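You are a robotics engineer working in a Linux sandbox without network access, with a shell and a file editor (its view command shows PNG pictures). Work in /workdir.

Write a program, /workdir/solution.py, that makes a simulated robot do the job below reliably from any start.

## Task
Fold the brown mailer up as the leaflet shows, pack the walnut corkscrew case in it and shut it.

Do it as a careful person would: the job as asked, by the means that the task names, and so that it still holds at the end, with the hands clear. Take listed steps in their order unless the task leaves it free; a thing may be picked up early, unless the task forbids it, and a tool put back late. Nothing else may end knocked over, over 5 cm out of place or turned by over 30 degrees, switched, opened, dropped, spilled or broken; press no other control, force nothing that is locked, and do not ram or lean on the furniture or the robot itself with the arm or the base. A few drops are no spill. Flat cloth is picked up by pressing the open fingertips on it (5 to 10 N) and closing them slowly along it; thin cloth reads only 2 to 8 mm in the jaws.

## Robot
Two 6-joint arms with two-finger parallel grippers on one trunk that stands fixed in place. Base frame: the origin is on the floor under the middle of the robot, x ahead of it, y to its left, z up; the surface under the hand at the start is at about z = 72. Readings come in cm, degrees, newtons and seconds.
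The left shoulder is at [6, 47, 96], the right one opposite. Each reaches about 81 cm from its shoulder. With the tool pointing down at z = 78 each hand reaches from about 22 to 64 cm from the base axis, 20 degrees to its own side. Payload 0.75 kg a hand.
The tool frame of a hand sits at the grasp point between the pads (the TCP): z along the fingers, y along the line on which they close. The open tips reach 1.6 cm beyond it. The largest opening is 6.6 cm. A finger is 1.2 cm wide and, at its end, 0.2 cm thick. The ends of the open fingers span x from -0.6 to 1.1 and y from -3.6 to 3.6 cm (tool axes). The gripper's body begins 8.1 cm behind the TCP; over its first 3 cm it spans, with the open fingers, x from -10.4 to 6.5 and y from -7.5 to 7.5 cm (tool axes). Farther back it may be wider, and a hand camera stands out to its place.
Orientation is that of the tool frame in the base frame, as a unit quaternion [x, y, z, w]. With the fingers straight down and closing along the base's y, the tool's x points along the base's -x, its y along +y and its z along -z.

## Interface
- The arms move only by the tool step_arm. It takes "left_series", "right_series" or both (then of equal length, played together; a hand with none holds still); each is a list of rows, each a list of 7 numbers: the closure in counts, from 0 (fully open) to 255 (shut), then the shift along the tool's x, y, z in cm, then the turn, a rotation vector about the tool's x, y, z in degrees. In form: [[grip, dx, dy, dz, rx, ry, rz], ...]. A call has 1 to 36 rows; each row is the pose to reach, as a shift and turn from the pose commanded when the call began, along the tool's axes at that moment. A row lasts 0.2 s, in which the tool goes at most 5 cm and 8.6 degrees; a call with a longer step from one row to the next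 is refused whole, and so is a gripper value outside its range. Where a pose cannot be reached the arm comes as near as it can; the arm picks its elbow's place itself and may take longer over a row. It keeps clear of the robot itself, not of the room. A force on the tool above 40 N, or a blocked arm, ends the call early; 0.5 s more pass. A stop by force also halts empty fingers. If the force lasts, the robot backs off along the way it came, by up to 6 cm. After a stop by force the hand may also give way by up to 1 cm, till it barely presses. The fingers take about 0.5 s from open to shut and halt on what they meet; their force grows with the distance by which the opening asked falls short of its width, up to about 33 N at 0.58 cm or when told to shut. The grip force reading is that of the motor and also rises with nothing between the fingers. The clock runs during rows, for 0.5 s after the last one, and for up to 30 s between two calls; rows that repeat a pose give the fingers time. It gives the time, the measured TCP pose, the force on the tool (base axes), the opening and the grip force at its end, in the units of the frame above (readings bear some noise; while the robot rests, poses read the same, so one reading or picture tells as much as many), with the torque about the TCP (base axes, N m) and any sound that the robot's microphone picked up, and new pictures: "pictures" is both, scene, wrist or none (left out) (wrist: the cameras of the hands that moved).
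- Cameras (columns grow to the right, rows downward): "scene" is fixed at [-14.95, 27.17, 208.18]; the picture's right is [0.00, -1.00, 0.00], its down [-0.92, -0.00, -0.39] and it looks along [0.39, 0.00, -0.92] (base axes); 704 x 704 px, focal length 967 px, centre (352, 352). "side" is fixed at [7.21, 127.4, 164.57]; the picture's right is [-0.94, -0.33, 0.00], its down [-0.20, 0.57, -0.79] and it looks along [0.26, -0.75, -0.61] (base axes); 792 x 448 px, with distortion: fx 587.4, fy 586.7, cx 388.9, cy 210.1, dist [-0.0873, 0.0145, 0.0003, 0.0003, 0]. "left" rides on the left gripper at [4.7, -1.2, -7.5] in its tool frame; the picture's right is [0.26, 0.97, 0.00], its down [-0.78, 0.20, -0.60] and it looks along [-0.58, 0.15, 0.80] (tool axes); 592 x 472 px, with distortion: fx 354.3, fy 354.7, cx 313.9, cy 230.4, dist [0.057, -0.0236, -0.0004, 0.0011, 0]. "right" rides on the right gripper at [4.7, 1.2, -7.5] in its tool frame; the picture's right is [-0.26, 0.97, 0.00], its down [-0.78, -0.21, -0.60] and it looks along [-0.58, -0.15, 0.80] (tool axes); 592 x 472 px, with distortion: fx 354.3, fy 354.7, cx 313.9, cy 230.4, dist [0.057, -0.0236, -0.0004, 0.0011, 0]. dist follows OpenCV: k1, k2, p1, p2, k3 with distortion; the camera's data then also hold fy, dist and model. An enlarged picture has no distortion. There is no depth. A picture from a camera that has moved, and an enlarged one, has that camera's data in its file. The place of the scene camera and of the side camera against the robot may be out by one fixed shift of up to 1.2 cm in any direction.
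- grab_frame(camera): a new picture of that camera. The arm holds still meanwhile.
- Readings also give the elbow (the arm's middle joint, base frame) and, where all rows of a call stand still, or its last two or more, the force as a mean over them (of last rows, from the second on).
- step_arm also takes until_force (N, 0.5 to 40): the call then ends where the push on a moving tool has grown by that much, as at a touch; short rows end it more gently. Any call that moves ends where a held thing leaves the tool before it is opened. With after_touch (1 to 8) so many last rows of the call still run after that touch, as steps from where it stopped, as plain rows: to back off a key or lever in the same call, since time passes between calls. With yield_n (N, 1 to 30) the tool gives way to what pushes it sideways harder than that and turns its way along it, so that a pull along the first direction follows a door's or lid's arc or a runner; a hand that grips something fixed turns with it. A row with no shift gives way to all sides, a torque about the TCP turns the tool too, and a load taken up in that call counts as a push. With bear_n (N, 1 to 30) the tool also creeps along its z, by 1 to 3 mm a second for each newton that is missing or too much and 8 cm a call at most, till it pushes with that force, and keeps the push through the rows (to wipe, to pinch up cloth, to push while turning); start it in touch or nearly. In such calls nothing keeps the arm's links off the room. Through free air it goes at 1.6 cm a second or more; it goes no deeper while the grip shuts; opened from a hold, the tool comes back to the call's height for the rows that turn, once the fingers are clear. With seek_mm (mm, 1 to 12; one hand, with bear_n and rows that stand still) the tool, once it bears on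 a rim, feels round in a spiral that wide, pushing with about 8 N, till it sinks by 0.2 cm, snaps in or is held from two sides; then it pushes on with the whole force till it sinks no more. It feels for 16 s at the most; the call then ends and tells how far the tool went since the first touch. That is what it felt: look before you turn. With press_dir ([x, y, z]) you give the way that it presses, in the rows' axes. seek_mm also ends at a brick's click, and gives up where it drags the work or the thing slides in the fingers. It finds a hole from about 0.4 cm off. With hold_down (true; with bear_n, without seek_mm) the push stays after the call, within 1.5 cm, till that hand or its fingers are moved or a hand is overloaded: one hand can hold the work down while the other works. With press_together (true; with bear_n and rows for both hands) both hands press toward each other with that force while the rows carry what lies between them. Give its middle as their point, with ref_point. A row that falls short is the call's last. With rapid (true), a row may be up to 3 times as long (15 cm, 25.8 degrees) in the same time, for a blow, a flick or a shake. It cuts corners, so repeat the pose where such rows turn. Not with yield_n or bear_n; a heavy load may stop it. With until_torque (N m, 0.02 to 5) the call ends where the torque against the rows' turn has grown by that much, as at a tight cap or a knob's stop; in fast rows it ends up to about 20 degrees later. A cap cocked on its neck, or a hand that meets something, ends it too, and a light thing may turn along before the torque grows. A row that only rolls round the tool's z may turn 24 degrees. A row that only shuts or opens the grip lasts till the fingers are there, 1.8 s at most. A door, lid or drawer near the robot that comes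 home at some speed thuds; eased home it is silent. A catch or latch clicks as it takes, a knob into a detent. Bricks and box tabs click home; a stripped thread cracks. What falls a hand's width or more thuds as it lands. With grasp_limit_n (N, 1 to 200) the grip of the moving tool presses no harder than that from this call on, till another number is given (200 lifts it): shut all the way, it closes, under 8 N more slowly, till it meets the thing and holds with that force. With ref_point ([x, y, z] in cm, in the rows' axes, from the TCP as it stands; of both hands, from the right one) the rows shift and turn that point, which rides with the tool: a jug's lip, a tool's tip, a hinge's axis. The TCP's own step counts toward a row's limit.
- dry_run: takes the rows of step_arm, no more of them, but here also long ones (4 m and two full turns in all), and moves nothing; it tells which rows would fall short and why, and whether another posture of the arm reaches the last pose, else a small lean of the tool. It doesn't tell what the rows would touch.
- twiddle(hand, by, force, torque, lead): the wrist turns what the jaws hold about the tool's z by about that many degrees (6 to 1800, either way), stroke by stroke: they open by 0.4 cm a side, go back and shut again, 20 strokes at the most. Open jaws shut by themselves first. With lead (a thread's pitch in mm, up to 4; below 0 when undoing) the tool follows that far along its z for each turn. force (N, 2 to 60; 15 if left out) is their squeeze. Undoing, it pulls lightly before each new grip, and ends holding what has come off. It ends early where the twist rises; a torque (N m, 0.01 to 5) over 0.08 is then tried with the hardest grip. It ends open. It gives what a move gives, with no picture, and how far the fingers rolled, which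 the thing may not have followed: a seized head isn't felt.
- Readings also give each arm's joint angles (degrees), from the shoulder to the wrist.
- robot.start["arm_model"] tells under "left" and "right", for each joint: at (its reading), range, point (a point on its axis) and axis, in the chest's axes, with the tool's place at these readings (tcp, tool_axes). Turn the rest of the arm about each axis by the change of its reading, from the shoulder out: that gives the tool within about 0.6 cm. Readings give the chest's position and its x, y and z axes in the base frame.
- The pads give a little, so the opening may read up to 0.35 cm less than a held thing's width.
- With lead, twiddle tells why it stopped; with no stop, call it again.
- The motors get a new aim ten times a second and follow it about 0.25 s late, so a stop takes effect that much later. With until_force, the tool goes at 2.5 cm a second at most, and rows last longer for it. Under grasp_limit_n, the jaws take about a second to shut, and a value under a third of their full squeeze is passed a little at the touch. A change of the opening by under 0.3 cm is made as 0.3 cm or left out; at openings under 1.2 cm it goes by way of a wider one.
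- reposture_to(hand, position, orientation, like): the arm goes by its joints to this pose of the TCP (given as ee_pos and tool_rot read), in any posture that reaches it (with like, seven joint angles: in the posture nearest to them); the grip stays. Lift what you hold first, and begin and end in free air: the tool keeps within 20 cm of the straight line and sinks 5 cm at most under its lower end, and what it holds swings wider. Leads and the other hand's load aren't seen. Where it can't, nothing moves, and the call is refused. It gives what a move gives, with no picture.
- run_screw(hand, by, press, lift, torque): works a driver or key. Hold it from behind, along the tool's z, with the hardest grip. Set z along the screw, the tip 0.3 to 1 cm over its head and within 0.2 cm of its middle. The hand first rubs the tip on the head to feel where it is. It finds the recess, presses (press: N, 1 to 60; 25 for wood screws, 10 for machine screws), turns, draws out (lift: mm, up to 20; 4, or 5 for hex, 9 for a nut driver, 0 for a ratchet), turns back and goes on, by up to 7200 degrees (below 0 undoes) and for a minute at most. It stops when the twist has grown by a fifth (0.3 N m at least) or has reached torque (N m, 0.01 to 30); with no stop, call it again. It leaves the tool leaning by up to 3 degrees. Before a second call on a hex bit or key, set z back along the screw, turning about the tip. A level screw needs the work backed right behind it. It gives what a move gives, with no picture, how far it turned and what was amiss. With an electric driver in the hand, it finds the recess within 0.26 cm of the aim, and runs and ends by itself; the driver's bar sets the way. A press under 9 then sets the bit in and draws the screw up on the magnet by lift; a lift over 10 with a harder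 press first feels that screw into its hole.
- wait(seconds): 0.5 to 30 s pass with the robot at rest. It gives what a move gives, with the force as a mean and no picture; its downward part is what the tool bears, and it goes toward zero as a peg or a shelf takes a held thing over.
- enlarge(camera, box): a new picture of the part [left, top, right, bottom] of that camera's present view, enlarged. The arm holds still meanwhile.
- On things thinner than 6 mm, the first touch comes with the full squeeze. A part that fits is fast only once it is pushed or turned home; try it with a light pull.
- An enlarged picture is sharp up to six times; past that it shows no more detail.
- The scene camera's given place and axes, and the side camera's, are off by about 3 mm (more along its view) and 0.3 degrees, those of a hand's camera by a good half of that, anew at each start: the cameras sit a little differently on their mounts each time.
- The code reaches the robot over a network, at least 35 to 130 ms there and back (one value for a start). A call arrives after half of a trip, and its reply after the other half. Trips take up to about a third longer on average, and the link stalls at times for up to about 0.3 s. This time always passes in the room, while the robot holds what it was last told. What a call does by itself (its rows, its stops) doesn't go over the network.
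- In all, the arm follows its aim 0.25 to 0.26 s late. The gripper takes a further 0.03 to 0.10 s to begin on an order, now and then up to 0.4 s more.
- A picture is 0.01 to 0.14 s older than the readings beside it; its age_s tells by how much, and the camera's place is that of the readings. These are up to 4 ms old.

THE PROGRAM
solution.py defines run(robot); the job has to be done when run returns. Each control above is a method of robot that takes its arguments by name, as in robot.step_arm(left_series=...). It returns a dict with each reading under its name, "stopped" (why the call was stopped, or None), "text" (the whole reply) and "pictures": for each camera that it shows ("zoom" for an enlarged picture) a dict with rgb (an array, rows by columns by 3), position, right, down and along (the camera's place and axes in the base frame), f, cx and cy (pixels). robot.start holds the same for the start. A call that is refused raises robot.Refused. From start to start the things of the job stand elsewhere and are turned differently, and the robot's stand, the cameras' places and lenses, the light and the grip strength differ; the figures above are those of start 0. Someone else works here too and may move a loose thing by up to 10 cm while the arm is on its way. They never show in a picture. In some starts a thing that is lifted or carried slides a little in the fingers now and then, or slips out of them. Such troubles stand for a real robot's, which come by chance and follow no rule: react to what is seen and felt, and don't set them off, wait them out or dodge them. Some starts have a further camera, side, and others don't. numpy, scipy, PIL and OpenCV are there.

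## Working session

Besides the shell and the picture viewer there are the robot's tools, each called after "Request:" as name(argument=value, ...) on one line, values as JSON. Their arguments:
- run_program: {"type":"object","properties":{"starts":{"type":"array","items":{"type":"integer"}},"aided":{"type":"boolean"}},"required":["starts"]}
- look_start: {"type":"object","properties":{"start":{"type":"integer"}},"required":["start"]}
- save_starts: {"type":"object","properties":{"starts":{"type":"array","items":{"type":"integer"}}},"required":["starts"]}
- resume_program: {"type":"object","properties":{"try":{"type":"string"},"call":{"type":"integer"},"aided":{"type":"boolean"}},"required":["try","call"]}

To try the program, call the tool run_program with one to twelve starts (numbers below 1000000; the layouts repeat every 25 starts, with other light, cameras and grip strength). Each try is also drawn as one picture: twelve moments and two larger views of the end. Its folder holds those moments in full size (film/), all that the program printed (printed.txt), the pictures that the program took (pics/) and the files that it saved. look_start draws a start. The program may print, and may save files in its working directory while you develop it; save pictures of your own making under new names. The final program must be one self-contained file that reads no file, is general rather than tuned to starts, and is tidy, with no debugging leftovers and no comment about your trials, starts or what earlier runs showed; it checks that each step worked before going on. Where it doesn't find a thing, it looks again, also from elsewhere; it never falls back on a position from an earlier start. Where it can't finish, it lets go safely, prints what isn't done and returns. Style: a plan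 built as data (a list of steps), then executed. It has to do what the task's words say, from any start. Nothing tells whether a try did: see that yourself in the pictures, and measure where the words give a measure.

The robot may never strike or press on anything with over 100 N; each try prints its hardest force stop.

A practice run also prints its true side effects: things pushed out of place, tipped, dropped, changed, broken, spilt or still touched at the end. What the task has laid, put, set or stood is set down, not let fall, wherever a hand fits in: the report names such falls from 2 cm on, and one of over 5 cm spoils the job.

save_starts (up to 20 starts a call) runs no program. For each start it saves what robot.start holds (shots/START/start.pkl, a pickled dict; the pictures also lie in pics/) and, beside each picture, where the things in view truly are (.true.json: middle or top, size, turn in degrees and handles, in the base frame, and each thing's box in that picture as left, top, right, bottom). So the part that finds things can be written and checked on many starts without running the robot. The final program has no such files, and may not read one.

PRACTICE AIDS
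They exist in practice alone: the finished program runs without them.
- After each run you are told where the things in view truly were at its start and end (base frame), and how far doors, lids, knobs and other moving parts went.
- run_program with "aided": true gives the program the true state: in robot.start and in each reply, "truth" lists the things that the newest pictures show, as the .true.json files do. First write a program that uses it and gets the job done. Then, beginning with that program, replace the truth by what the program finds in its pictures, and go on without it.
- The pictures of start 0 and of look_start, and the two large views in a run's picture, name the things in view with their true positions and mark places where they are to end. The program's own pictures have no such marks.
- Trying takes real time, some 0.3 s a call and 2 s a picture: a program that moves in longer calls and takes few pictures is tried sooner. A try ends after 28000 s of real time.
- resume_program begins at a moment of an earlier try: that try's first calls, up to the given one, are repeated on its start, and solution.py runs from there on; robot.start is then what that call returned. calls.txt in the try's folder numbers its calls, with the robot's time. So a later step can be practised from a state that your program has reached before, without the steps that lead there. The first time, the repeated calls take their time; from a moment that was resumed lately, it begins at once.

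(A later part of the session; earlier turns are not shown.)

```bash
cd /workdir; cat src/c_model.py src/c_room.py src/d_track.py
```

```text
# ---------------------------------------------------------------- the mailer
# Its frame: X to the right, Y towards the lid, z up from the table, the origin under the middle of the base.

CARD = 0.3      # thickness of the board
WALL = 4.8      # height of the walls over their creases
MIRROR_X, MIRROR_Y = np.diag([-1.0, 1, 1, 1]), np.diag([1.0, -1, 1, 1])


def both_halves(half):
    return half + [(-x, y) for x, y in half[::-1]]


def list_panels():
    """Each panel: its parent, a point and the direction of its crease, and its outline when flat."""
    ear = [(8.48, 5.48), (12.9, 5.48), (13.28, 5.87), (13.28, 8.2), (10.75, 9.65), (8.48, 9.78)]
    panels = {
        "base": (None, (0, 0), (1, 0), both_halves([(8.84, -5.15), (8.84, 5.15)])),
        "front": ("base", (0, -5.15), (-1, 0),
                  both_halves([(0.3, -8.9), (0.9, -9.35), (1.07, -9.95), (8.6, -9.95), (8.6, -5.15)])),
        "back": ("base", (0, 5.15), (1, 0), both_halves([(8.6, 5.15), (8.6, 9.95)])),
        "lid": ("back", (0, 9.95), (1, 0), both_halves([(7.8, 9.95), (7.8, 19.9)])),
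        "tuck": ("lid", (0, 19.9), (1, 0),
                 both_halves([(7.27, 19.9), (7.27, 22.1), (7.1, 22.95), (6.68, 23.56), (6.05, 24), (5.2, 24.15)]))}
    for hand, s in SIDE.items():
        for name, parent, x, outline in (
                ("front ear", "front", 8.48, [(x, -y) for x, y in ear[::-1]]),
                ("back ear", "back", 8.48, ear),
                ("outer", "base", 8.84, [(8.84, -5.33), (13.64, -5.33), (13.64, 5.33), (8.84, 5.33)]),
                ("top", hand + " outer", 13.64, [(13.64, -4.92), (14.31, -4.9), (14.31, 4.9), (13.64, 4.92)]),
                ("inner", hand + " top", 14.31, [(14.31, -4.9), (18.97, -4.62), (18.97, 4.62), (14.31, 4.9)]),
                ("wing", "lid", 7.7, [(7.7, 10.2), (8.4, 10.35), (9.2, 10.8), (10, 11.7), (10.8, 13), (11.63, 14.45),
                                      (11.63, 17.9), (7.7, 19.33)])):
            panels[f"{hand} {name}"] = (parent, (s * x, 0), (0, -s), [(s * x, y) for x, y in outline[::s]])
    return panels


PANELS = list_panels()


def panel_poses(angles):
    """For each panel, the motion that takes it from the flat blank to its place at these fold angles."""
    poses = {None: np.eye(4)}
    for name, (parent, point, axis, _) in PANELS.items():
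        R, p = rot(np.r_[axis, 0] * angles.get(name, 0.0)), np.r_[point, CARD / 2]
        poses[name] = poses[parent] @ pose(p - R @ p, R)
    return poses


def on_panel(name, angles, x, y, z=0.0):
    """Where a point of the flat blank lies at these fold angles."""
    return apply(panel_poses(angles)[name], (x, y, z))


# ---------------------------------------------------------------- ways through free air

def block(low, high, step=1.3):
    """Points on the faces of a box."""
    grid = np.stack(np.meshgrid(*[np.linspace(a, b, max(2, int((b - a) / step) + 2)) for a, b in zip(low, high)]), -1)
    grid = grid.reshape(-1, 3)
    return grid[((grid == low) | (grid == high)).any(1)]


def sheet(outline, step=0.7):
    """Points all over a panel."""
    corners = np.float32(outline)
    grid = np.stack(np.meshgrid(*[np.arange(a, b, step) for a, b in zip(corners.min(0), corners.max(0))]), -1).reshape(-1, 2)
    inner = [p for p in grid if cv2.pointPolygonTest(corners, tuple(map(float, p)), False) > 0]
    rim = [a + (b - a) * s for a, b in zip(corners, np.roll(corners, -1, 0))
           for s in np.arange(0, 1, step / np.linalg.norm(b - a))]
    return np.c_[np.array(inner + rim), np.full(len(inner + rim), CARD / 2)]


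SHEETS = {name: sheet(panel[3]) for name, panel in PANELS.items()}
GRIPPER = np.vstack([block((-3, -7.5, -11), (3.5, 7.5, -8.1)), block((-4, -4, -24), (4, 4, -11), 2.5),
                     block((-11.5, -2.8, -14), (-3, 2.8, -8.5), 1.8), block((3, -3, -10), (6.5, 3, -6.5), 1.8)])
FINGER = np.array([(0.25 + x * min(0.55 + 0.26 * d, 2.5), y * min(0.2 + 0.36 * d, 2.8), 1.6 - d)
                   for d in np.arange(0, 9.7, 0.8) for x in (-1, 0, 1) for y in (0, 1)])


CASE_POINTS = block((-6.25, -2.4, 0), (6.25, 2.4, 2.8), 1.0)


def hand_points(gap):
    finger = FINGER + (0, gap / 2, 0)
    return np.vstack([GRIPPER, finger, finger * (1, -1, 1)])


def card_points(angles):
    poses = panel_poses(angles)
    return np.vstack([apply(poses[name], points) for name, points in SHEETS.items()])


def find_route(arm, goal, gap, obstacles, room=2.0):
    """Joint readings of the corners of a short way to a goal that keeps the hand clear of obstacles, table and trunk."""
    shape, tree = np.vstack([hand_points(gap), arm.load]), cKDTree(obstacles)

    def clearance(q):
        P = apply(arm.true_at(q), shape)
        trunk = np.hypot(np.maximum(P[:, 0] - 16.5, 0), np.maximum(P[:, 2] - 89.5, 0))
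        return min(tree.query(P, distance_upper_bound=room)[0].min(), P[:, 2].min() - TABLE, trunk.min(), room)

    def length(a, b):
        far, turn = apart(places[a], places[b])
        return far + 0.3 * max(turn, 0.7 * np.abs(nodes[a] - nodes[b]).max())

    def margin(a, b):
        if (a, b) not in margins:
            steps = np.linspace(0, 1, int(length(a, b) / 1.3) + 3)[1:-1 if b == 1 else None]
            margins[a, b] = 0.0
            for s in steps:
                wanted = min(room, (ends[0] + 0.15 * s * length(a, b)) if a == 0 else room,
                             (ends[1] + 0.15 * (1 - s) * length(a, b)) if b == 1 else room)
                margins[a, b] = min(margins[a, b], clearance(nodes[a] + s * (nodes[b] - nodes[a])) - wanted)
        return margins[a, b]

    nodes, margins = [arm.goal, goal], {}
    ends, places = [clearance(q) - 0.1 for q in nodes], [arm.true_at(q) for q in nodes]
    if margin(0, 1) == 0:
        return [goal]
    groups = [[], [], []]
    for group, T in zip(groups, (places[0], arm.true_at((arm.goal + goal) / 2), places[1])):
        for shift in [(x, -arm.side * y, z) for x in (0, -5, 5) for y in (0, 6, 14) for z in (0, 5, 11, 18)]:
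            q = arm.solve(pose(shift) @ T)
            if q is not None and q[4] > 10 and clearance(q) == room:
                group.append(len(nodes))
                nodes.append(q)
                places.append(pose(shift) @ T)
    routes = [(0, k, 1) for k in range(2, len(nodes))] + [(0, a, b, 1) for a in groups[0] for b in groups[2]] + [(0, 1)]
    routes.sort(key=lambda r: sum(length(a, b) + 2 for a, b in zip(r, r[1:])))
    best, least = (0, 1), margin(0, 1)
    for route in routes:
        legs = sorted(zip(route, route[1:]), key=lambda leg: (leg not in margins, min(leg)))
        if all(margin(*leg) > least for leg in legs):
            best, least = route, min(margin(*leg) for leg in legs)
        if least == 0 or len(margins) > 250:
            break
    return [nodes[k] for k in best[1:]]


# ---------------------------------------------------------------- following the mailer as it is folded

NAMES = list(PANELS)
CREASES = NAMES[1:]      # each is named after the panel that it carries
FOLDS = {"front": (0, 110, 2.5), "back": (0, 105, 1.5), "lid": (-12, 93, 1.5), "tuck": (-8, 120, 3), "ear": (-40, 125, 3),
         "outer": (0, 92, 2), "top": (0, 104, 3), "inner": (0, 110, 3), "wing": (-8, 125, 3)}     # least, most, step of a search


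def fold_range(crease):
    return FOLDS[crease.split()[-1]][:2]


def lineage(name):
    """The creases between a panel and the base."""
    return [] if name == "base" else [name] + lineage(PANELS[name][0])


def list_rims(step=0.55):
    """Points along both edges of each panel's rim: panel, crease that it lies on or 0, place, direction and outward."""
    hinges = [(k, NAMES.index(parent), np.array(point), np.array(axis), np.dot(outline, axis))
              for k, (parent, point, axis, outline) in enumerate(PANELS.values()) if parent]
    rims = []
    for k, panel in enumerate(PANELS.values()):
        corners = np.array(panel[3], float)
        turn = np.sign(cv2.contourArea(np.float32(corners), True))
        for a, b in zip(corners, np.roll(corners, -1, 0)):
            n = round(np.linalg.norm(b - a) / step)
            for s in np.arange(0.5, n) / max(n, 1):
                p, t = a + s * (b - a), unit(b - a)
                crease = [child for child, parent, point, axis, span in hinges if k in (child, parent)
                          and abs((p - point) @ (axis[1], -axis[0])) < 0.15 and span.min() < p @ axis < span.max()]
                rims += [(k, sum(crease[:1]), *p, z, *t, 0, turn * t[1], -turn * t[0], np.sign(z - 0.1)) for z in (0, CARD)]
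    rims = np.array(rims)
    return rims[:, 0].astype(int), rims[:, 1].astype(int), rims[:, 2:5], rims[:, 5:8], rims[:, 8:]


def panel_chart():
    """For each panel, a chart of the flat blank in millimetres that is set where the panel lies."""
    chart = np.zeros((len(PANELS), 400, 400), np.uint8)
    for layer, panel in zip(chart, PANELS.values()):
        cv2.fillPoly(layer, [np.int32(np.round(10 * (np.array(panel[3]) + (20, 12))))], 1)
        cv2.erode(layer, np.ones((3, 3), np.uint8), layer)
    return chart.astype(bool)


RIM_PANEL, RIM_CREASE, *RIM_LINES = list_rims()
CHART = panel_chart()
CARRIES = np.array([[crease in lineage(name) for crease in NAMES] for name in NAMES])
HINGES = np.array([[(*point, CARD / 2), (*axis, 0)] for _, point, axis, _ in PANELS.values()])
FACES = [np.array([[(x, y, z) for x, y in panel[3]] for z in (0, CARD)]) for panel in PANELS.values()]
BAND = 2.5      # half the length of the red band round the case
RED = 0.58      # by how much it is warmer in tone than the table, at least
CASE_EDGES = np.array([[(*(half[1] * out + s * along)[:2], z), along, out] for z in (0, CASE[2])
                       for turn, half in zip((0, 90, 180, 270), ((6.25, 2.4), (2.4, 6.25)) * 2)
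                       for along, out in [rot_z(turn).T[:2]] for s in np.arange(0.4 - half[0], half[0] - 0.3, 0.5)])


def placed_panels(box, angles):
    poses = panel_poses(angles)
    return box @ np.array([poses[name] for name in NAMES])


def unhidden(poses, eye, points):
    """Which points no panel hides from the eye."""
    back = np.linalg.inv(poses)
    eyes = (back[:, :3, :3] @ eye + back[:, :3, 3])[:, :, None]
    local = back[:, :3, :3] @ points.T + back[:, :3, 3:]
    clear = np.ones(len(points), bool)
    for z in (0, CARD):
        share = (z - local[:, 2]) / (eyes[:, 2] - local[:, 2] + 1e-9)
        panel, k = np.nonzero((share > 5e-4) & (share < 0.4))
        hit = local[panel, :2, k] + share[panel, k, None] * (eyes[panel, :2, 0] - local[panel, :2, k])
        column, row = np.clip(10 * (hit + (20, 12)) + 0.5, 0, 399).astype(int).T
        clear[k[CHART[panel, row, column]]] = False
    return clear


class Evidence:
    """What a picture tells of brown things on the table: where they lie and where edges run."""

    def __init__(self, view, near, table=None):
        self.view, self.scale = view, view.f[0] / np.linalg.norm(near - view.pose[:3, 3])     # pixels a centimetre
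        self.table = tone_round(view, near) if table is None else table
        self.tone = view.warm - self.table
        brown = np.clip((self.tone - 0.19) / 0.1, -1, 1).astype(np.float32)
        self.small = cv2.resize(brown, None, fx=0.5, fy=0.5, interpolation=cv2.INTER_AREA)
        layers = np.log(view.light + 8), cv2.GaussianBlur(brown, (0, 0), 1)
        self.slopes = np.dstack([cv2.Sobel(a, cv2.CV_32F, dx, 1 - dx, scale=1 / 8) for a in layers for dx in (1, 0)])

    def lines(self, points, along, outward):
        """Pixels of points on edges, the edges' outward normals in the picture and their foreshortening."""
        uv, ahead, beside = self.view.project(np.stack([points, points + 0.01 * along, points + 0.01 * outward]))
        across = (ahead - uv)[:, ::-1] * [1, -1]
        length = np.linalg.norm(across, axis=1) + 1e-9
        across *= (np.where(((beside - uv) * across).sum(1) < 0, -1, 1) / length)[:, None]
        return uv, across, self.view.inside(uv) * length * 100 / self.scale

    def support(self, uv, across, offsets):
        """How much the picture looks like an edge at offsets, in centimetres, from each point."""
        at = np.float32(uv[:, None] + self.scale * offsets[:, None] * across[:, None])
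        slopes = cv2.remap(self.slopes, at, None, cv2.INTER_LINEAR).reshape(*at.shape[:2], 2, 2)
        shade, tone = np.einsum("nkcd,nd->cnk", slopes, across)
        return shade ** 2 / (shade ** 2 + 0.03 ** 2) + np.clip(-3 * tone, 0, 1.5)

    def follow(self, points, along, outward, weight, motions, spread, reach):
        """Change of a model's parameters that lays its edges on those of the picture."""
        uv, across, length = self.lines(points, along, outward)
        moved = self.view.project(points[:, None] + 0.01 * motions) - uv[:, None]
        slope = np.einsum("nkd,nd->nk", moved, across) * 100 / self.scale
        offsets = np.arange(-3 * reach, 3.01 * reach, max(reach / 5, 0.8 / self.scale))
        support, change = self.support(uv, across, offsets) ** 2, np.zeros(len(spread))
        for width in np.linspace(reach, reach / 2.5, 8):
            pull = support * np.exp(-0.5 * ((offsets - (slope @ change)[:, None]) / width) ** 2)
            total = pull.sum(1) + 1e-9
            trust = weight * length * total / (total + 0.15 * 0.2 / np.ptp(offsets[:2])) / (0.25 + width) ** 2
            change = np.linalg.solve((slope.T * trust) @ slope + np.diag(spread ** -2.0), slope.T @ (trust * (pull @ offsets) / total))
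        return change

    def cover(self, poses):
        """The mailer's silhouette at half the picture's size."""
        mask = np.zeros(self.small.shape, np.uint8)
        for T, faces in zip(poses, FACES):
            corners = self.view.project(apply(T, faces)).reshape(-1, 2)
            cv2.fillConvexPoly(mask, cv2.convexHull(np.int32(8 * corners - 4)), 1, shift=4)
        return mask

    def rims(self, poses, angles):
        """The edges in sight: their panels, places, directions, outward directions and weights."""
        R = poses[RIM_PANEL, :3, :3]
        points, along, outward = (np.einsum("nij,nj->ni", R, part) for part in RIM_LINES)
        points = points + poses[RIM_PANEL, :3, 3]
        weight = 0.55 * np.clip(np.abs([90] + [angles[name] for name in CREASES]) / 30 - 0.5, 0, 1)[RIM_CREASE]
        use = np.flatnonzero(weight)
        use = use[unhidden(poses, self.view.pose[:3, 3], points[use])]
        return RIM_PANEL[use], points[use], along[use], outward[use], weight[use]

    def crowding(self, uv, across, length):
        """How many edges fall on the same line of the picture at each point."""
        a, b = cKDTree(uv).query_pairs(0.55 * self.scale, output_type="ndarray").T
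        step, alike = (uv[b] - uv[a]) / self.scale, (across[a] * across[b]).sum(1) ** 8
        beside = np.abs((step * across[a]).sum(1))
        ahead = np.sqrt(np.maximum((step ** 2).sum(1) - beside ** 2, 0))
        shared = alike * np.exp(-0.5 * (beside / 0.14) ** 2) * np.maximum(1 - ahead / (0.275 * (length[a] + length[b]) + 1e-6), 0)
        return 1 + np.bincount(np.r_[a, b], np.tile(shared, 2), len(uv))

    def score(self, box, angles):
        """How well a state of the mailer explains the picture."""
        poses = placed_panels(box, angles)
        _, *lines, weight = self.rims(poses, angles)
        uv, across, length = self.lines(*lines)
        edges = self.support(uv, across, np.array([-0.09, 0, 0.09])).mean(1)
        area = 4 * cv2.sumElems(self.small * self.cover(poses))[0] / self.scale ** 2
        return (weight * length / self.crowding(uv, across, length)) @ (edges - 0.3) + area

    def merit(self, box, angles, expected):
        return self.score(box, angles) - 4 * sum(min(abs(angles[name] - expected[name]) / 25, 1) for name in CREASES)

    def search(self, box, angles):
        """Rough pose of the mailer within a hand's width of a pose, by its silhouette."""
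        def shifted(turn):
            B = box @ pose(R=rot_z(turn))
            mask = self.cover(placed_panels(B, angles))
            x, y, w, h = cv2.boundingRect(mask)
            shape = np.float32(np.pad(mask[y:y + h, x:x + w], 4))
            shape -= 0.5 * (cv2.dilate(shape, np.ones((9, 9))) - shape)
            match = cv2.matchTemplate(padded[y:y + h + 2 * far + 8, x:x + w + 2 * far + 8], shape, cv2.TM_CCORR)
            _, top, _, where = cv2.minMaxLoc(match)
            uv = self.view.project(B[:3, 3] + np.eye(3, 3, -1))
            shift = np.linalg.solve((uv[1:] - uv[0]).T, 2.0 * (np.array(where) - far))
            return 4 * top / self.scale ** 2 - 0.1 * abs(turn) - np.linalg.norm(shift), pose((*shift, 0)) @ B

        far = int(7 * self.scale)
        padded = np.pad(self.small, far + 4)
        return max(map(shifted, range(-45, 46, 3)), key=lambda found: found[0])[1]

    def refine(self, box, angles, creases, reaches):
        """Fit the mailer's pose and some of its creases to the edges near them."""
        for reach in reaches:
            poses = placed_panels(box, angles)
            panels, points, *lines = self.rims(poses, angles)
            free = [NAMES.index(name) for name in creases]
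            pivots, axes = np.einsum("kij,kcj->cki", poses[free, :3, :3], HINGES[free])
            folding = radians(1) * np.cross(axes, points[:, None] - pivots - poses[free, :3, 3]) * CARRIES[panels][:, free, None]
            change = self.follow(points, *lines, np.hstack([sliding(box, points), folding]), np.r_[1, 1, [3] * (1 + len(free))], reach)
            box = slid(box, change)
            angles = {**angles, **{name: np.clip(angles[name] + by, *fold_range(name)) for name, by in zip(creases, change[3:])}}
        return box, angles

    def scan(self, box, angles, crease, expected):
        """The two angles of a crease that explain the picture best."""
        tries = np.arange(*fold_range(crease), FOLDS[crease.split()[-1]][2])
        merits = np.array([self.merit(box, {**angles, crease: a}, expected) for a in tries])
        best = tries[merits.argmax()]
        return best, tries[np.argmax(merits - 1e6 * (np.abs(tries - best) < 8))]

    def read(self, box, angles, expected, creases):
        """The state of the mailer, near a rough one, that explains the picture best."""
        def best(*states):
            return max(states, key=lambda state: self.merit(*state, expected))

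        def polished(box, angles):
            return best((box, angles), self.refine(box, angles, creases, (0.25, 0.15)))

        box, _ = self.refine(box, angles, [], (0.8, 0.5, 0.3))
        state = best(polished(box, angles), self.refine(box, angles, creases, (0.8, 0.5, 0.3, 0.15)))
        for crease in creases:
            box, angles = state
            for a in self.scan(box, angles, crease, expected):
                tried = {**angles, crease: a}
                for child in creases:
                    if PANELS[child][0] == crease and abs(a - angles[crease]) > 3:
                        tried[child] = self.scan(box, tried, child, expected)[0]
                state = best(state, polished(box, tried))
        return state

    def shows_mailer(self, box, angles):
        """Whether the picture is brown where the mailer would be."""
        covered = self.small[self.cover(placed_panels(box, angles)) > 0]
        return np.count_nonzero(covered > 0) > 0.8 * len(covered)

    def search_case(self):
        """Rough pose of the case, by its red band between two ends of wood."""
        scale = 2
        uv, corner = plan_view(self.view, TABLE + CASE[2], scale)
        tone = self.view.at(self.tone, uv) * self.view.inside(uv)
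        red, brown = np.float32(tone > RED), np.float32(tone > 0.2)
        grid = np.stack(np.meshgrid(*[np.arange(-18, 19) / scale] * 2), -1)
        best = (-1, None)
        for yaw in range(0, 180, 5):
            x, y = np.abs(grid @ rot_z(yaw)[:2, :2]).transpose(2, 0, 1)
            band, top, ring = ((x < a) & (y < b) for a, b in ((BAND, 2.4), (6.25, 2.4), (8, 4.2)))
            band, ends, ring = (np.float32(part / part.sum()) for part in (band, top & ~band, ring & ~top))
            match = cv2.matchTemplate(red, 2 * band - ends - ring, cv2.TM_CCORR) + cv2.matchTemplate(brown, ends - ring, cv2.TM_CCORR)
            _, top, _, where = cv2.minMaxLoc(match)
            best = max(best, (top, flat(*(corner + (np.array(where) + 18) / scale), yaw)), key=lambda found: found[0])
        return best[1]

    def fit_case(self, case):
        """Lay the case's edges on those of the picture; gives how well they match, and the pose."""
        for reach in (0.8, 0.5, 0.3, 0.2):
            points, along, outward = (CASE_EDGES @ case[:3, :3].T).transpose(1, 0, 2)
            points = points + case[:3, 3]
            weight = 0.5 * ((CASE_EDGES[:, 0, 2] > 0) | (((self.view.pose[:3, 3] - points) * outward).sum(1) > 0))
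            case = slid(case, self.follow(points, along, outward, weight, sliding(case, points), np.array([2, 2, 10.0]), reach))
        uv, across, length = self.lines(points, along, outward)
        return (weight * length) @ self.support(uv, across, np.array([-0.1, 0, 0.1])).mean(1), case

    def shows_case(self, case, within):
        """Whether the red band lies where it would with the case at this pose."""
        spots = np.mgrid[-5:5.1:0.25, -5:5.1:0.25, CASE[2]:3].reshape(3, -1).T
        uv = self.view.project(apply(case, spots))
        red = spots[self.view.inside(uv) & (self.view.at(self.tone, uv) > RED), :2]
        return 11 < len(red) * 0.25 ** 2 < 40 and np.linalg.norm(red.mean(0) * (0.6, 1)) < within

    def find_case(self):
        """Pose of the case, or None where it is not in sight."""
        rough = self.search_case()
        _, case = max((self.fit_case(rough @ pose(R=rot_z(turn))) for turn in (0, 90)), key=lambda found: found[0])
        return case if self.shows_case(case, 0.9) else None


def sliding(T, points):
    """How points of a thing on the table move with its x, its y and its turn."""
    spin = np.cross((0, 0, radians(1)), points - T[:3, 3])
    return np.stack(np.broadcast_arrays([1.0, 0, 0], [0, 1.0, 0], spin), 1)


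def slid(T, change):
    return pose(T[:3, 3] + (*change[:2], 0), rot_z(change[2]) @ T[:3, :3])
```

```bash
cd /workdir; cat src/d_see.py src/e_eyes.py src/g_plan.py
```

```text
# ---------------------------------------------------------------- pictures

class View:
    """A picture with its camera."""

    def __init__(self, picture):
        self.rgb = np.asarray(picture["rgb"])
        self.f = np.array([picture["f"], picture.get("fy", picture["f"])])
        self.centre = np.array([picture["cx"], picture["cy"]]) - 0.5
        self.dist = picture.get("dist")
        axes = np.stack([picture["right"], picture["down"], picture["along"]], 1)
        self.pose = pose(picture["position"], Rotation.from_matrix(axes).as_matrix())
        self.size = np.array(self.rgb.shape[1::-1])
        image = cv2.GaussianBlur(self.rgb.astype(np.float32), (0, 0), 0.8)
        self.light = image.mean(2)
        self.warm = np.log((image[..., 0] + 6) / (image[..., 1] + 6))
        self.green = -self.warm / 2 + np.log((image[..., 1] + 6) / (image[..., 2] + 6)) / 2

    def project(self, points, camera=None):
        c = apply(inv(self.pose if camera is None else camera), points)
        depth = np.maximum(c[..., 2], 0.3 * np.linalg.norm(c, axis=-1))
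        x, y = c[..., 0] / depth, c[..., 1] / depth
        if self.dist is not None:
            k1, k2, p1, p2, k3 = self.dist
            r = np.minimum(x * x + y * y, 2.0)
            g = 1 + r * (k1 + r * (k2 + r * k3))
            x, y = x * g + 2 * p1 * x * y + p2 * (r + 2 * x * x), y * g + p1 * (r + 2 * y * y) + 2 * p2 * x * y
        return np.stack([x, y], -1) * self.f + self.centre

    def inside(self, uv, margin=3):
        return np.all((uv > margin) & (uv < self.size - margin), -1)

    @staticmethod
    def at(image, uv):
        return map_coordinates(image, [uv[..., 1], uv[..., 0]], order=1, mode="nearest")


HALF_OUTLINE = [
    (0, -8.88), (0.55, -9.0), (0.9, -9.35), (1.07, -9.95), (8.6, -9.95), (8.6, -9.78), (10.75, -9.65), (13.28, -8.2),
    (13.28, -5.87), (12.9, -5.48), (13.72, -5.33), (13.72, -4.93), (14.3, -4.9), (18.97, -4.62), (18.97, -1),
    (19.25, -0.8), (19.25, 0.8), (18.97, 1), (18.97, 4.62), (14.3, 4.9), (13.72, 4.93), (13.72, 5.33), (12.9, 5.48),
    (13.28, 5.87), (13.28, 8.2), (10.75, 9.65), (8.6, 9.78), (8.6, 9.95), (7.8, 10), (7.8, 10.2), (8.4, 10.35),
    (9.2, 10.8), (10, 11.7), (10.8, 13), (11.63, 14.45), (11.63, 17.9), (7.8, 19.3), (7.8, 20), (7.27, 20),
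    (7.27, 22.1), (7.1, 22.95), (6.68, 23.56), (6.05, 24), (5.2, 24.15), (0, 24.15)]
OUTLINE = np.array(HALF_OUTLINE + [(-x, y) for x, y in HALF_OUTLINE[-2:0:-1]])
SLOTS = [np.array([(x - 0.235, -1.08), (x - 0.235, 1.08), (x + 0.235, 1.08), (x + 0.235, -1.08)]) for x in (-8.2, 8.2)]


def edge_points(polygons, height, step=0.3):
    """Points along the longer edges of polygons, with their outward normals."""
    points, normals = [], []
    for corners in polygons:
        for a, b in zip(corners, np.roll(corners, -1, 0)):
            length = np.linalg.norm(b - a)
            n = int(length / step) if length > 0.7 else 0
            for k in range(n):
                points.append([*(a + (b - a) * (k + 0.5) / n), height])
                normals.append([(b - a)[1] / length, (a - b)[0] / length, 0])
    return np.array(points), np.array(normals)


BLANK_EDGE = edge_points([OUTLINE] + SLOTS, CARD)


def plan_view(view, height, scale):
    """Pixels of a grid of table places, with the grid's first corner."""
    corner = np.array([5.0, -45.0])
    x, y = np.meshgrid(np.arange(0, 80, 1 / scale), np.arange(0, 105, 1 / scale))
    uv = view.project(np.stack([x + corner[0], y + corner[1], np.full_like(x, height)], -1))
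    return uv, corner


def table_tone(warm, light):
    """The commonest tone among the greenest parts: that of the table."""
    tones = warm[light > 0.6 * np.median(light)]
    tones = tones[tones < np.percentile(tones, 10) + 0.08]
    return np.median(tones)


def tone_round(view, place):
    """The table's tone round a place."""
    uv = view.project(place + np.mgrid[-30:31, -30:31, :1].reshape(3, -1).T)
    uv = uv[view.inside(uv)]
    return table_tone(view.at(view.warm, uv), view.at(view.light, uv))


def find_table_edge(view):
    """The y at which the table ends on the right."""
    x, y = np.meshgrid(np.arange(30, 70, 0.5), np.arange(10, -40, -0.25))
    uv = view.project(np.stack([x, y, np.full_like(x, TABLE)], -1))
    warm, green = view.at(view.warm, uv), view.at(view.green, uv)
    alike = np.abs(warm - table_tone(warm[:80], view.at(view.light, uv[:80]))) < 0.06
    table = alike & (green > np.median(green[:80][alike[:80]]) - 0.05) & view.inside(uv)
    return y[np.argmax(np.cumsum(table.mean(1) - 0.15)), 0]


def search_blank(view):
    """Rough pose of the flat blank, and how well its outline matches."""
    scale = 2
    uv, corner = plan_view(view, TABLE + CARD, scale)
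    seen = view.inside(uv)
    warm, light = view.at(view.warm, uv), view.at(view.light, uv)
    tone = warm - table_tone(warm[seen], light[seen])
    score = ((tone > 0.27) & (tone < 0.65)).astype(np.float32) - (tone < 0.07) * (light > 0.7 * np.median(light[seen]))
    score = cv2.copyMakeBorder((score * seen).astype(np.float32), 60, 60, 60, 60, cv2.BORDER_CONSTANT)
    best = (-1, None)
    for yaw in range(0, 360, 3):
        inner = np.zeros((121, 121), np.uint8)
        cv2.fillPoly(inner, [np.int32((OUTLINE @ rot_z(yaw)[:2, :2].T * scale + 60) * 16)], 1, shift=4)
        ring = cv2.dilate(inner, np.ones((9, 9), np.uint8)) - inner
        shape = (inner / inner.sum() - ring / ring.sum()).astype(np.float32) / 2
        _, top, _, where = cv2.minMaxLoc(cv2.matchTemplate(score, shape, cv2.TM_CCORR))
        if top > best[0]:
            best = (top, flat(*(corner + np.array(where) / scale), yaw))
    return best[1], best[0]


def find_edges(view, camera, points, normals, reach):
    """Where the board truly ends near each model point: the points used, their pixels and the edges' normals."""
    uv = view.project(points, camera)
    along = view.project(points + 0.02 * np.cross([0, 0, 1], normals), camera) - uv
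    across = along[:, ::-1] * [1, -1] / (np.linalg.norm(along, axis=1)[:, None] + 1e-9)
    across *= np.sign(((view.project(points + 0.02 * normals, camera) - uv) * across).sum(1))[:, None]
    rays = points - camera[:3, 3]
    use = np.flatnonzero(view.inside(uv) & (rays @ camera[:3, 2] > 0.6 * np.linalg.norm(rays, axis=1)))
    if len(use) < 10:
        return use[:0], uv[:0], across[:0]
    steps = np.arange(-reach - 5, reach + 5.1, 0.5)
    line = uv[use, None] + steps[None, :, None] * across[use, None]
    warm, light = view.at(view.warm, line), view.at(view.light, line)
    red = np.maximum(warm - np.percentile(warm, 5) - 0.15, 0) * light
    fall = red[:, 8:-12] - red[:, 12:-8]
    fall = fall * (warm[:, :-20] - warm[:, 20:] > 0.2) * (light[:, 20:] > 0.45 * light[:, :-20])
    k = np.clip(fall.argmax(1), 1, fall.shape[1] - 2)
    a, b, c = (fall[np.arange(len(k)), k + i] for i in (-1, 0, 1))
    offset = steps[10:-10][k] + 0.6 + 0.25 * np.clip((a - c) / np.minimum(a - 2 * b + c, -1e-6), -1, 1)
    good = b > 0.06 * np.median(light[:, :-20])
    return use[good], (uv[use] + offset[:, None] * across[use])[good], across[use][good]


def fit_outline(view, camera_of, spread, reaches):
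    """Fit the parameters of a camera pose in the blank's frame to the blank's outline."""
    points, normals = BLANK_EDGE
    x, found = np.zeros(len(spread)), None
    for reach in reaches:
        use, uv, across = found = find_edges(view, camera_of(x), points, normals, reach)
        if len(use) < 25:
            return None

        def misfit(x):
            return np.r_[((view.project(points[use], camera_of(x)) - uv) * across).sum(1), x / spread]

        fit = least_squares(misfit, x, loss="cauchy", f_scale=max(0.7, reach / 5))
        x, close = fit.x, np.abs(fit.fun[:len(use)]) < 1.2
    return x, (points[found[0][close]], found[1][close], found[2][close])


# ---------------------------------------------------------------- looking and calibrating

class Eyes:
    """Finds things with the scene camera and calibrates the arms against the flat blank."""

    def __init__(self, rig):
        self.rig, self.robot = rig, rig.robot
        self.scene = View(rig.robot.start["pictures"]["scene"])
        self.camera = self.scene.pose       # the scene camera's pose, corrected once the blank is measured
        self.sights = {h: [] for h in HANDS}

    def grab(self):
        view = View(self.robot.grab_frame(camera="scene")["pictures"]["scene"])
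        view.pose = self.camera
        return view

    def zoom(self, points):
        """An enlarged picture of the part of the scene that holds these points."""
        uv = self.scene.project(points, self.camera)
        middle, half = (uv.max(0) + uv.min(0)) / 2, (uv.max(0) - uv.min(0)).max() / 2 + 16
        half = min(max(half, self.scene.size.min() / 12), self.scene.size.min() / 2)
        middle = np.clip(middle, half, self.scene.size - half)
        box = [int(v) for v in (*(middle - half), *(middle + half))]
        view = View(self.robot.enlarge(camera="scene", box=box)["pictures"]["zoom"])
        view.pose = self.camera
        return view

    def find_blank(self, full, first):
        """Pose of the flat blank; the first time, its size tells how far off the camera truly is."""
        rough, match = search_blank(full)
        if match < 0.5:
            raise Failed("the flat mailer is not in sight")
        view = self.zoom(apply(rough, np.c_[OUTLINE, np.zeros(len(OUTLINE))]))

        def placed(x):
            return rough @ pose((x[0], x[1], 0), rot_z(x[2]))

        def camera(x):
            return pose(x[3] * view.pose[:3, 2]) @ view.pose if first else view.pose

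        fit = fit_outline(view, lambda x: inv(placed(x)) @ camera(x), np.array([2, 2, 5, 1.0]), (20, 8, 4, 2))
        if fit is None:
            raise Failed("the mailer's outline is not clear")
        self.camera = full.pose = camera(fit[0])
        return placed(fit[0])

    def find_mailer(self, full, box, guesses, creases):
        """Pose and angles of the mailer; of the guesses at its angles the first is the likeliest."""
        wide = Evidence(full, box[:3, 3])
        starts = [(wide.search(box, angles), angles) for angles in guesses]
        starts += [(box, angles) for B, angles in starts if np.any(np.array(apart(B, box)) > (0.5, 2))]
        close = Evidence(self.zoom(np.vstack([apply(B, card_points(angles)) for B, angles in starts])), box[:3, 3], wide.table)
        state = max((close.read(*start, guesses[0], creases) for start in starts), key=lambda state: close.merit(*state, guesses[0]))
        if not close.shows_mailer(*state):
            raise Failed("the mailer is not in sight as it should be")
        return state

    def from_hand(self, hand, near):
        """What a hand's camera shows round a place."""
        arm = self.rig.arms[hand]
        view = View(self.robot.grab_frame(camera=hand)["pictures"][hand])
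        view.pose = arm.true() @ inv(arm.read) @ view.pose @ nudge(arm.mount)
        return Evidence(view, near)

    def sight(self, hand, blank):
        """Take a picture of the blank from the hand and add it to the arm's calibration."""
        arm = self.rig.arms[hand]
        view = View(self.robot.grab_frame(camera=hand)["pictures"][hand])
        mount = inv(arm.read) @ view.pose
        guess = inv(blank) @ arm.true() @ mount @ nudge(arm.mount)
        if len(self.sights[hand]) < 2:
            guess = self.line_up(view, guess)
        fit = fit_outline(view, lambda x: guess @ nudge(x), np.array([1, 1, 1, 3, 3, 3.0]), (30, 15, 7, 3, 2))
        if fit is None or len(fit[1][0]) < 60:
            return False
        points, uv, across = fit[1]
        self.sights[hand].append((view, arm.q, arm.read, mount, apply(blank, points), uv, across))
        self.calibrate(hand)
        return True

    @staticmethod
    def line_up(view, camera):
        """Turn a badly known camera till the blank's outline lies between board and table."""
        points, normals = BLANK_EDGE[0][:-14:3], BLANK_EDGE[1][:-14:3]
        tone = view.warm - table_tone(view.warm[::4, ::4], view.light[::4, ::4])
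        score = ((tone > 0.25) * 1.0 - (tone < 0.1)) * (view.light > 0.45 * np.percentile(view.light, 80))

        def match(C):
            inner, outer = view.project(points - 0.6 * normals, C), view.project(points + 0.6 * normals, C)
            seen = view.inside(inner) & view.inside(outer)
            return (view.at(score, inner[seen]) - view.at(score, outer[seen])).sum()

        steps = np.arange(-9, 9.1, 1.5)
        return max((camera @ pose(R=rot([a, b, c])) for a in steps for b in steps for c in (-5, -2.5, 0, 2.5, 5)), key=match)

    def calibrate(self, hand):
        arm = self.rig.arms[hand]
        spread = np.array([1, 1, 1, 3, 3, 3, 1, 1, 0.6, 0.15, 0.15, 0.15, 0.2, 0.2, 0.2])

        def misfit(x):
            arm.offset, arm.shift, arm.mount = x[:6], x[6:9], x[9:15]
            out = [x[:15] / spread, x[15:] / np.tile([0.04, 0.04, 0.04, 0.12, 0.12, 0.12], len(self.sights[hand]))]
            for own, (view, q, read, mount, points, uv, across) in zip(x[15:].reshape(-1, 6), self.sights[hand]):
                camera = arm.true_at(q, read) @ mount @ nudge(arm.mount) @ nudge(own)
                out.append(((view.project(points, camera) - uv) * across).sum(1) / 1.5)
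            return np.concatenate(out)

        start = np.r_[arm.offset, arm.shift, arm.mount, np.zeros(6 * len(self.sights[hand]))]
        fit = least_squares(misfit, start, max_nfev=8)
        misfit(fit.x)


def survey_poses(arm, blank):
    """Poses from which the hand's camera sees the blank, with the wrist turned various ways."""
    middle = apply(blank, [0, 4, 0])
    ray = middle - arm.shoulder
    heading = degrees(atan2(ray[1], ray[0]))
    poses = []
    for back, height, lean, roll in ((12, 21, 0, 0), (8, 16, 10, 55), (7, 12, 25, 0), (8, 16, 10, -55), (6, 19, -12, 0)):
        R = aim(heading, lean, roll)
        for nearer in range(0, 24, 3):
            T = pose(middle + back * unit(R[:, 0] * [1, 1, 0]) - nearer * unit(ray * [1, 1, 0]) + [0, 0, height], R)
            T[0, 3] = max(T[0, 3], 25)
            if arm.solve(pose(2 * unit(ray)) @ T) is not None:
                poses.append(T)
                break
    return poses


def parked(hand, ahead=0):
    """Where a hand waits, out of the scene camera's way."""
    return pose((29 + ahead, -SIDE[hand] * (33 + ahead / 4), TABLE + 32 + ahead / 4), aim(SIDE[hand] * (31 - ahead), 0))


# ---------------------------------------------------------------- the plan

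Step = namedtuple("Step", "name act done creases tries needed", defaults=((), 4, True))


def make_plan(job):
    """The steps in their order; each tells by what was last seen whether it is done."""
    def fold(name, act, crease, least, *creases, tries=4):
        return Step(name, act, lambda: job.angles[crease] >= least, (crease, *creases), tries)

    def stage(name, place, steps, clear=True):
        """Steps for which the mailer has to stand at a place, led by those that see to it."""
        def unless_over(check):
            return lambda: all(step.done() for step in steps if step.needed) or check()

        return [Step(f"move the case out of the way of {name}", partial(job.move_case, place),
                     unless_over(lambda: not clear or job.packed or job.case_clear(place)), tries=5),
                Step(f"set the mailer square for {name}", partial(job.bring, place),
                     unless_over(partial(job.stands_at, place)), tries=8)] + steps

    def calibrated(hand, place=None):
        return lambda: hand in job.surveyed and (place is None or apart(job.surveyed[hand], place)[0] < 9)

    lying = flat(37.8, max(4.5, job.edge + 19), -90)
    plan = [Step(f"calibrate the {hand} arm", partial(job.survey, hand), calibrated(hand)) for hand in HANDS]
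    plan.append(Step("find the case", job.seek_case, job.case_known))
    plan += stage("the front wall", lying, [
        *[Step(f"calibrate the {hand} arm at the place of work", partial(job.survey, hand), calibrated(hand, lying))
          for hand in HANDS],
        *[Step(f"feel the table with the {hand} hand", partial(job.feel, hand), lambda hand=hand: hand in job.felt)
          for hand in HANDS],
        fold("raise the front wall", partial(job.raise_front, "left"), "front", 76, "left front ear", "right front ear", tries=6)])
    plan += stage("the back wall", flat(35, max(4.5, job.edge + 18.5), -85), [
        fold("lift the lid", partial(job.lift_lid, "left"), "back", 24, "lid"),
        fold("raise the back wall", partial(job.raise_back, "left"), "back", 72, "lid")])
    walls = [fold(f"fold in the {hand} {wall} ear", partial(job.fold_ear, hand, wall), f"{hand} {wall} ear", 74)
             for hand in HANDS for wall in ("back", "front")]
    walls.append(Step("set the back wall upright", partial(job.nudge_back, "right"), lambda: job.nudged, ("back", "lid"), needed=False))
    for hand in HANDS[::-1]:
        walls += [fold(f"raise the {hand} outer wall", partial(job.lift_side, hand), hand + " outer", 32, hand + " top"),
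                  Step(f"roll in the {hand} inner wall", partial(job.roll_side, hand), partial(job.locked, hand),
                       (hand + " outer", hand + " top", hand + " inner"))]
    plan += stage("the ears and side walls", flat(38, 2.5, -89), walls)
    plan += stage("packing", flat(38, 2.5, -89), [Step("pack the case", job.pack, lambda: job.packed, tries=6)], clear=False)
    plan += stage("the lid", flat(40, 1.5, -91), [
        *[fold(f"fold the {hand} wing", partial(job.fold_wing, hand), hand + " wing", 86) for hand in HANDS[::-1]],
        Step("fold the tuck flap", job.fold_tuck, lambda: job.angles["tuck"] >= 36 or job.angles["lid"] >= 66, ("tuck",)),
        fold("close the lid", job.close_lid, "lid", 66, "tuck")])
    return plan + [fold("press the lid home", job.press_lid, "lid", 87, "tuck")]


def execute(job, plan):
    """Always do the first step that is not done, and look at what came of it; gives the step that would not work."""
    tried = Counter()
    while True:
        step = next((step for step in plan if (step.needed or tried[step.name] < step.tries) and not step.done()), None)
        if step is None or tried[step.name] >= step.tries:
            return step
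        tried[step.name] += 1
        print(step.name)
        try:
            step.act()
            job.park()
        except (Failed, job.rig.robot.Refused) as why:
            print(f"    stopped: {why}")
            job.recover()
        job.look(*step.creases)


def run(robot):
    job = Job(robot)
    try:
        job.rig.swing({hand: parked(hand) for hand in HANDS})
        job.look()
        stuck = execute(job, make_plan(job))
        if stuck:
            raise Failed(f"could not {stuck.name}")
        print("Done: the case is in the mailer and the mailer is shut.")
    except (Failed, robot.Refused, ArithmeticError, ValueError) as why:
        job.recover()
        print(f"Gave up: {why}. Not done: {'' if job.packed else 'folding the mailer up, packing the case and '}shutting the mailer.")
```

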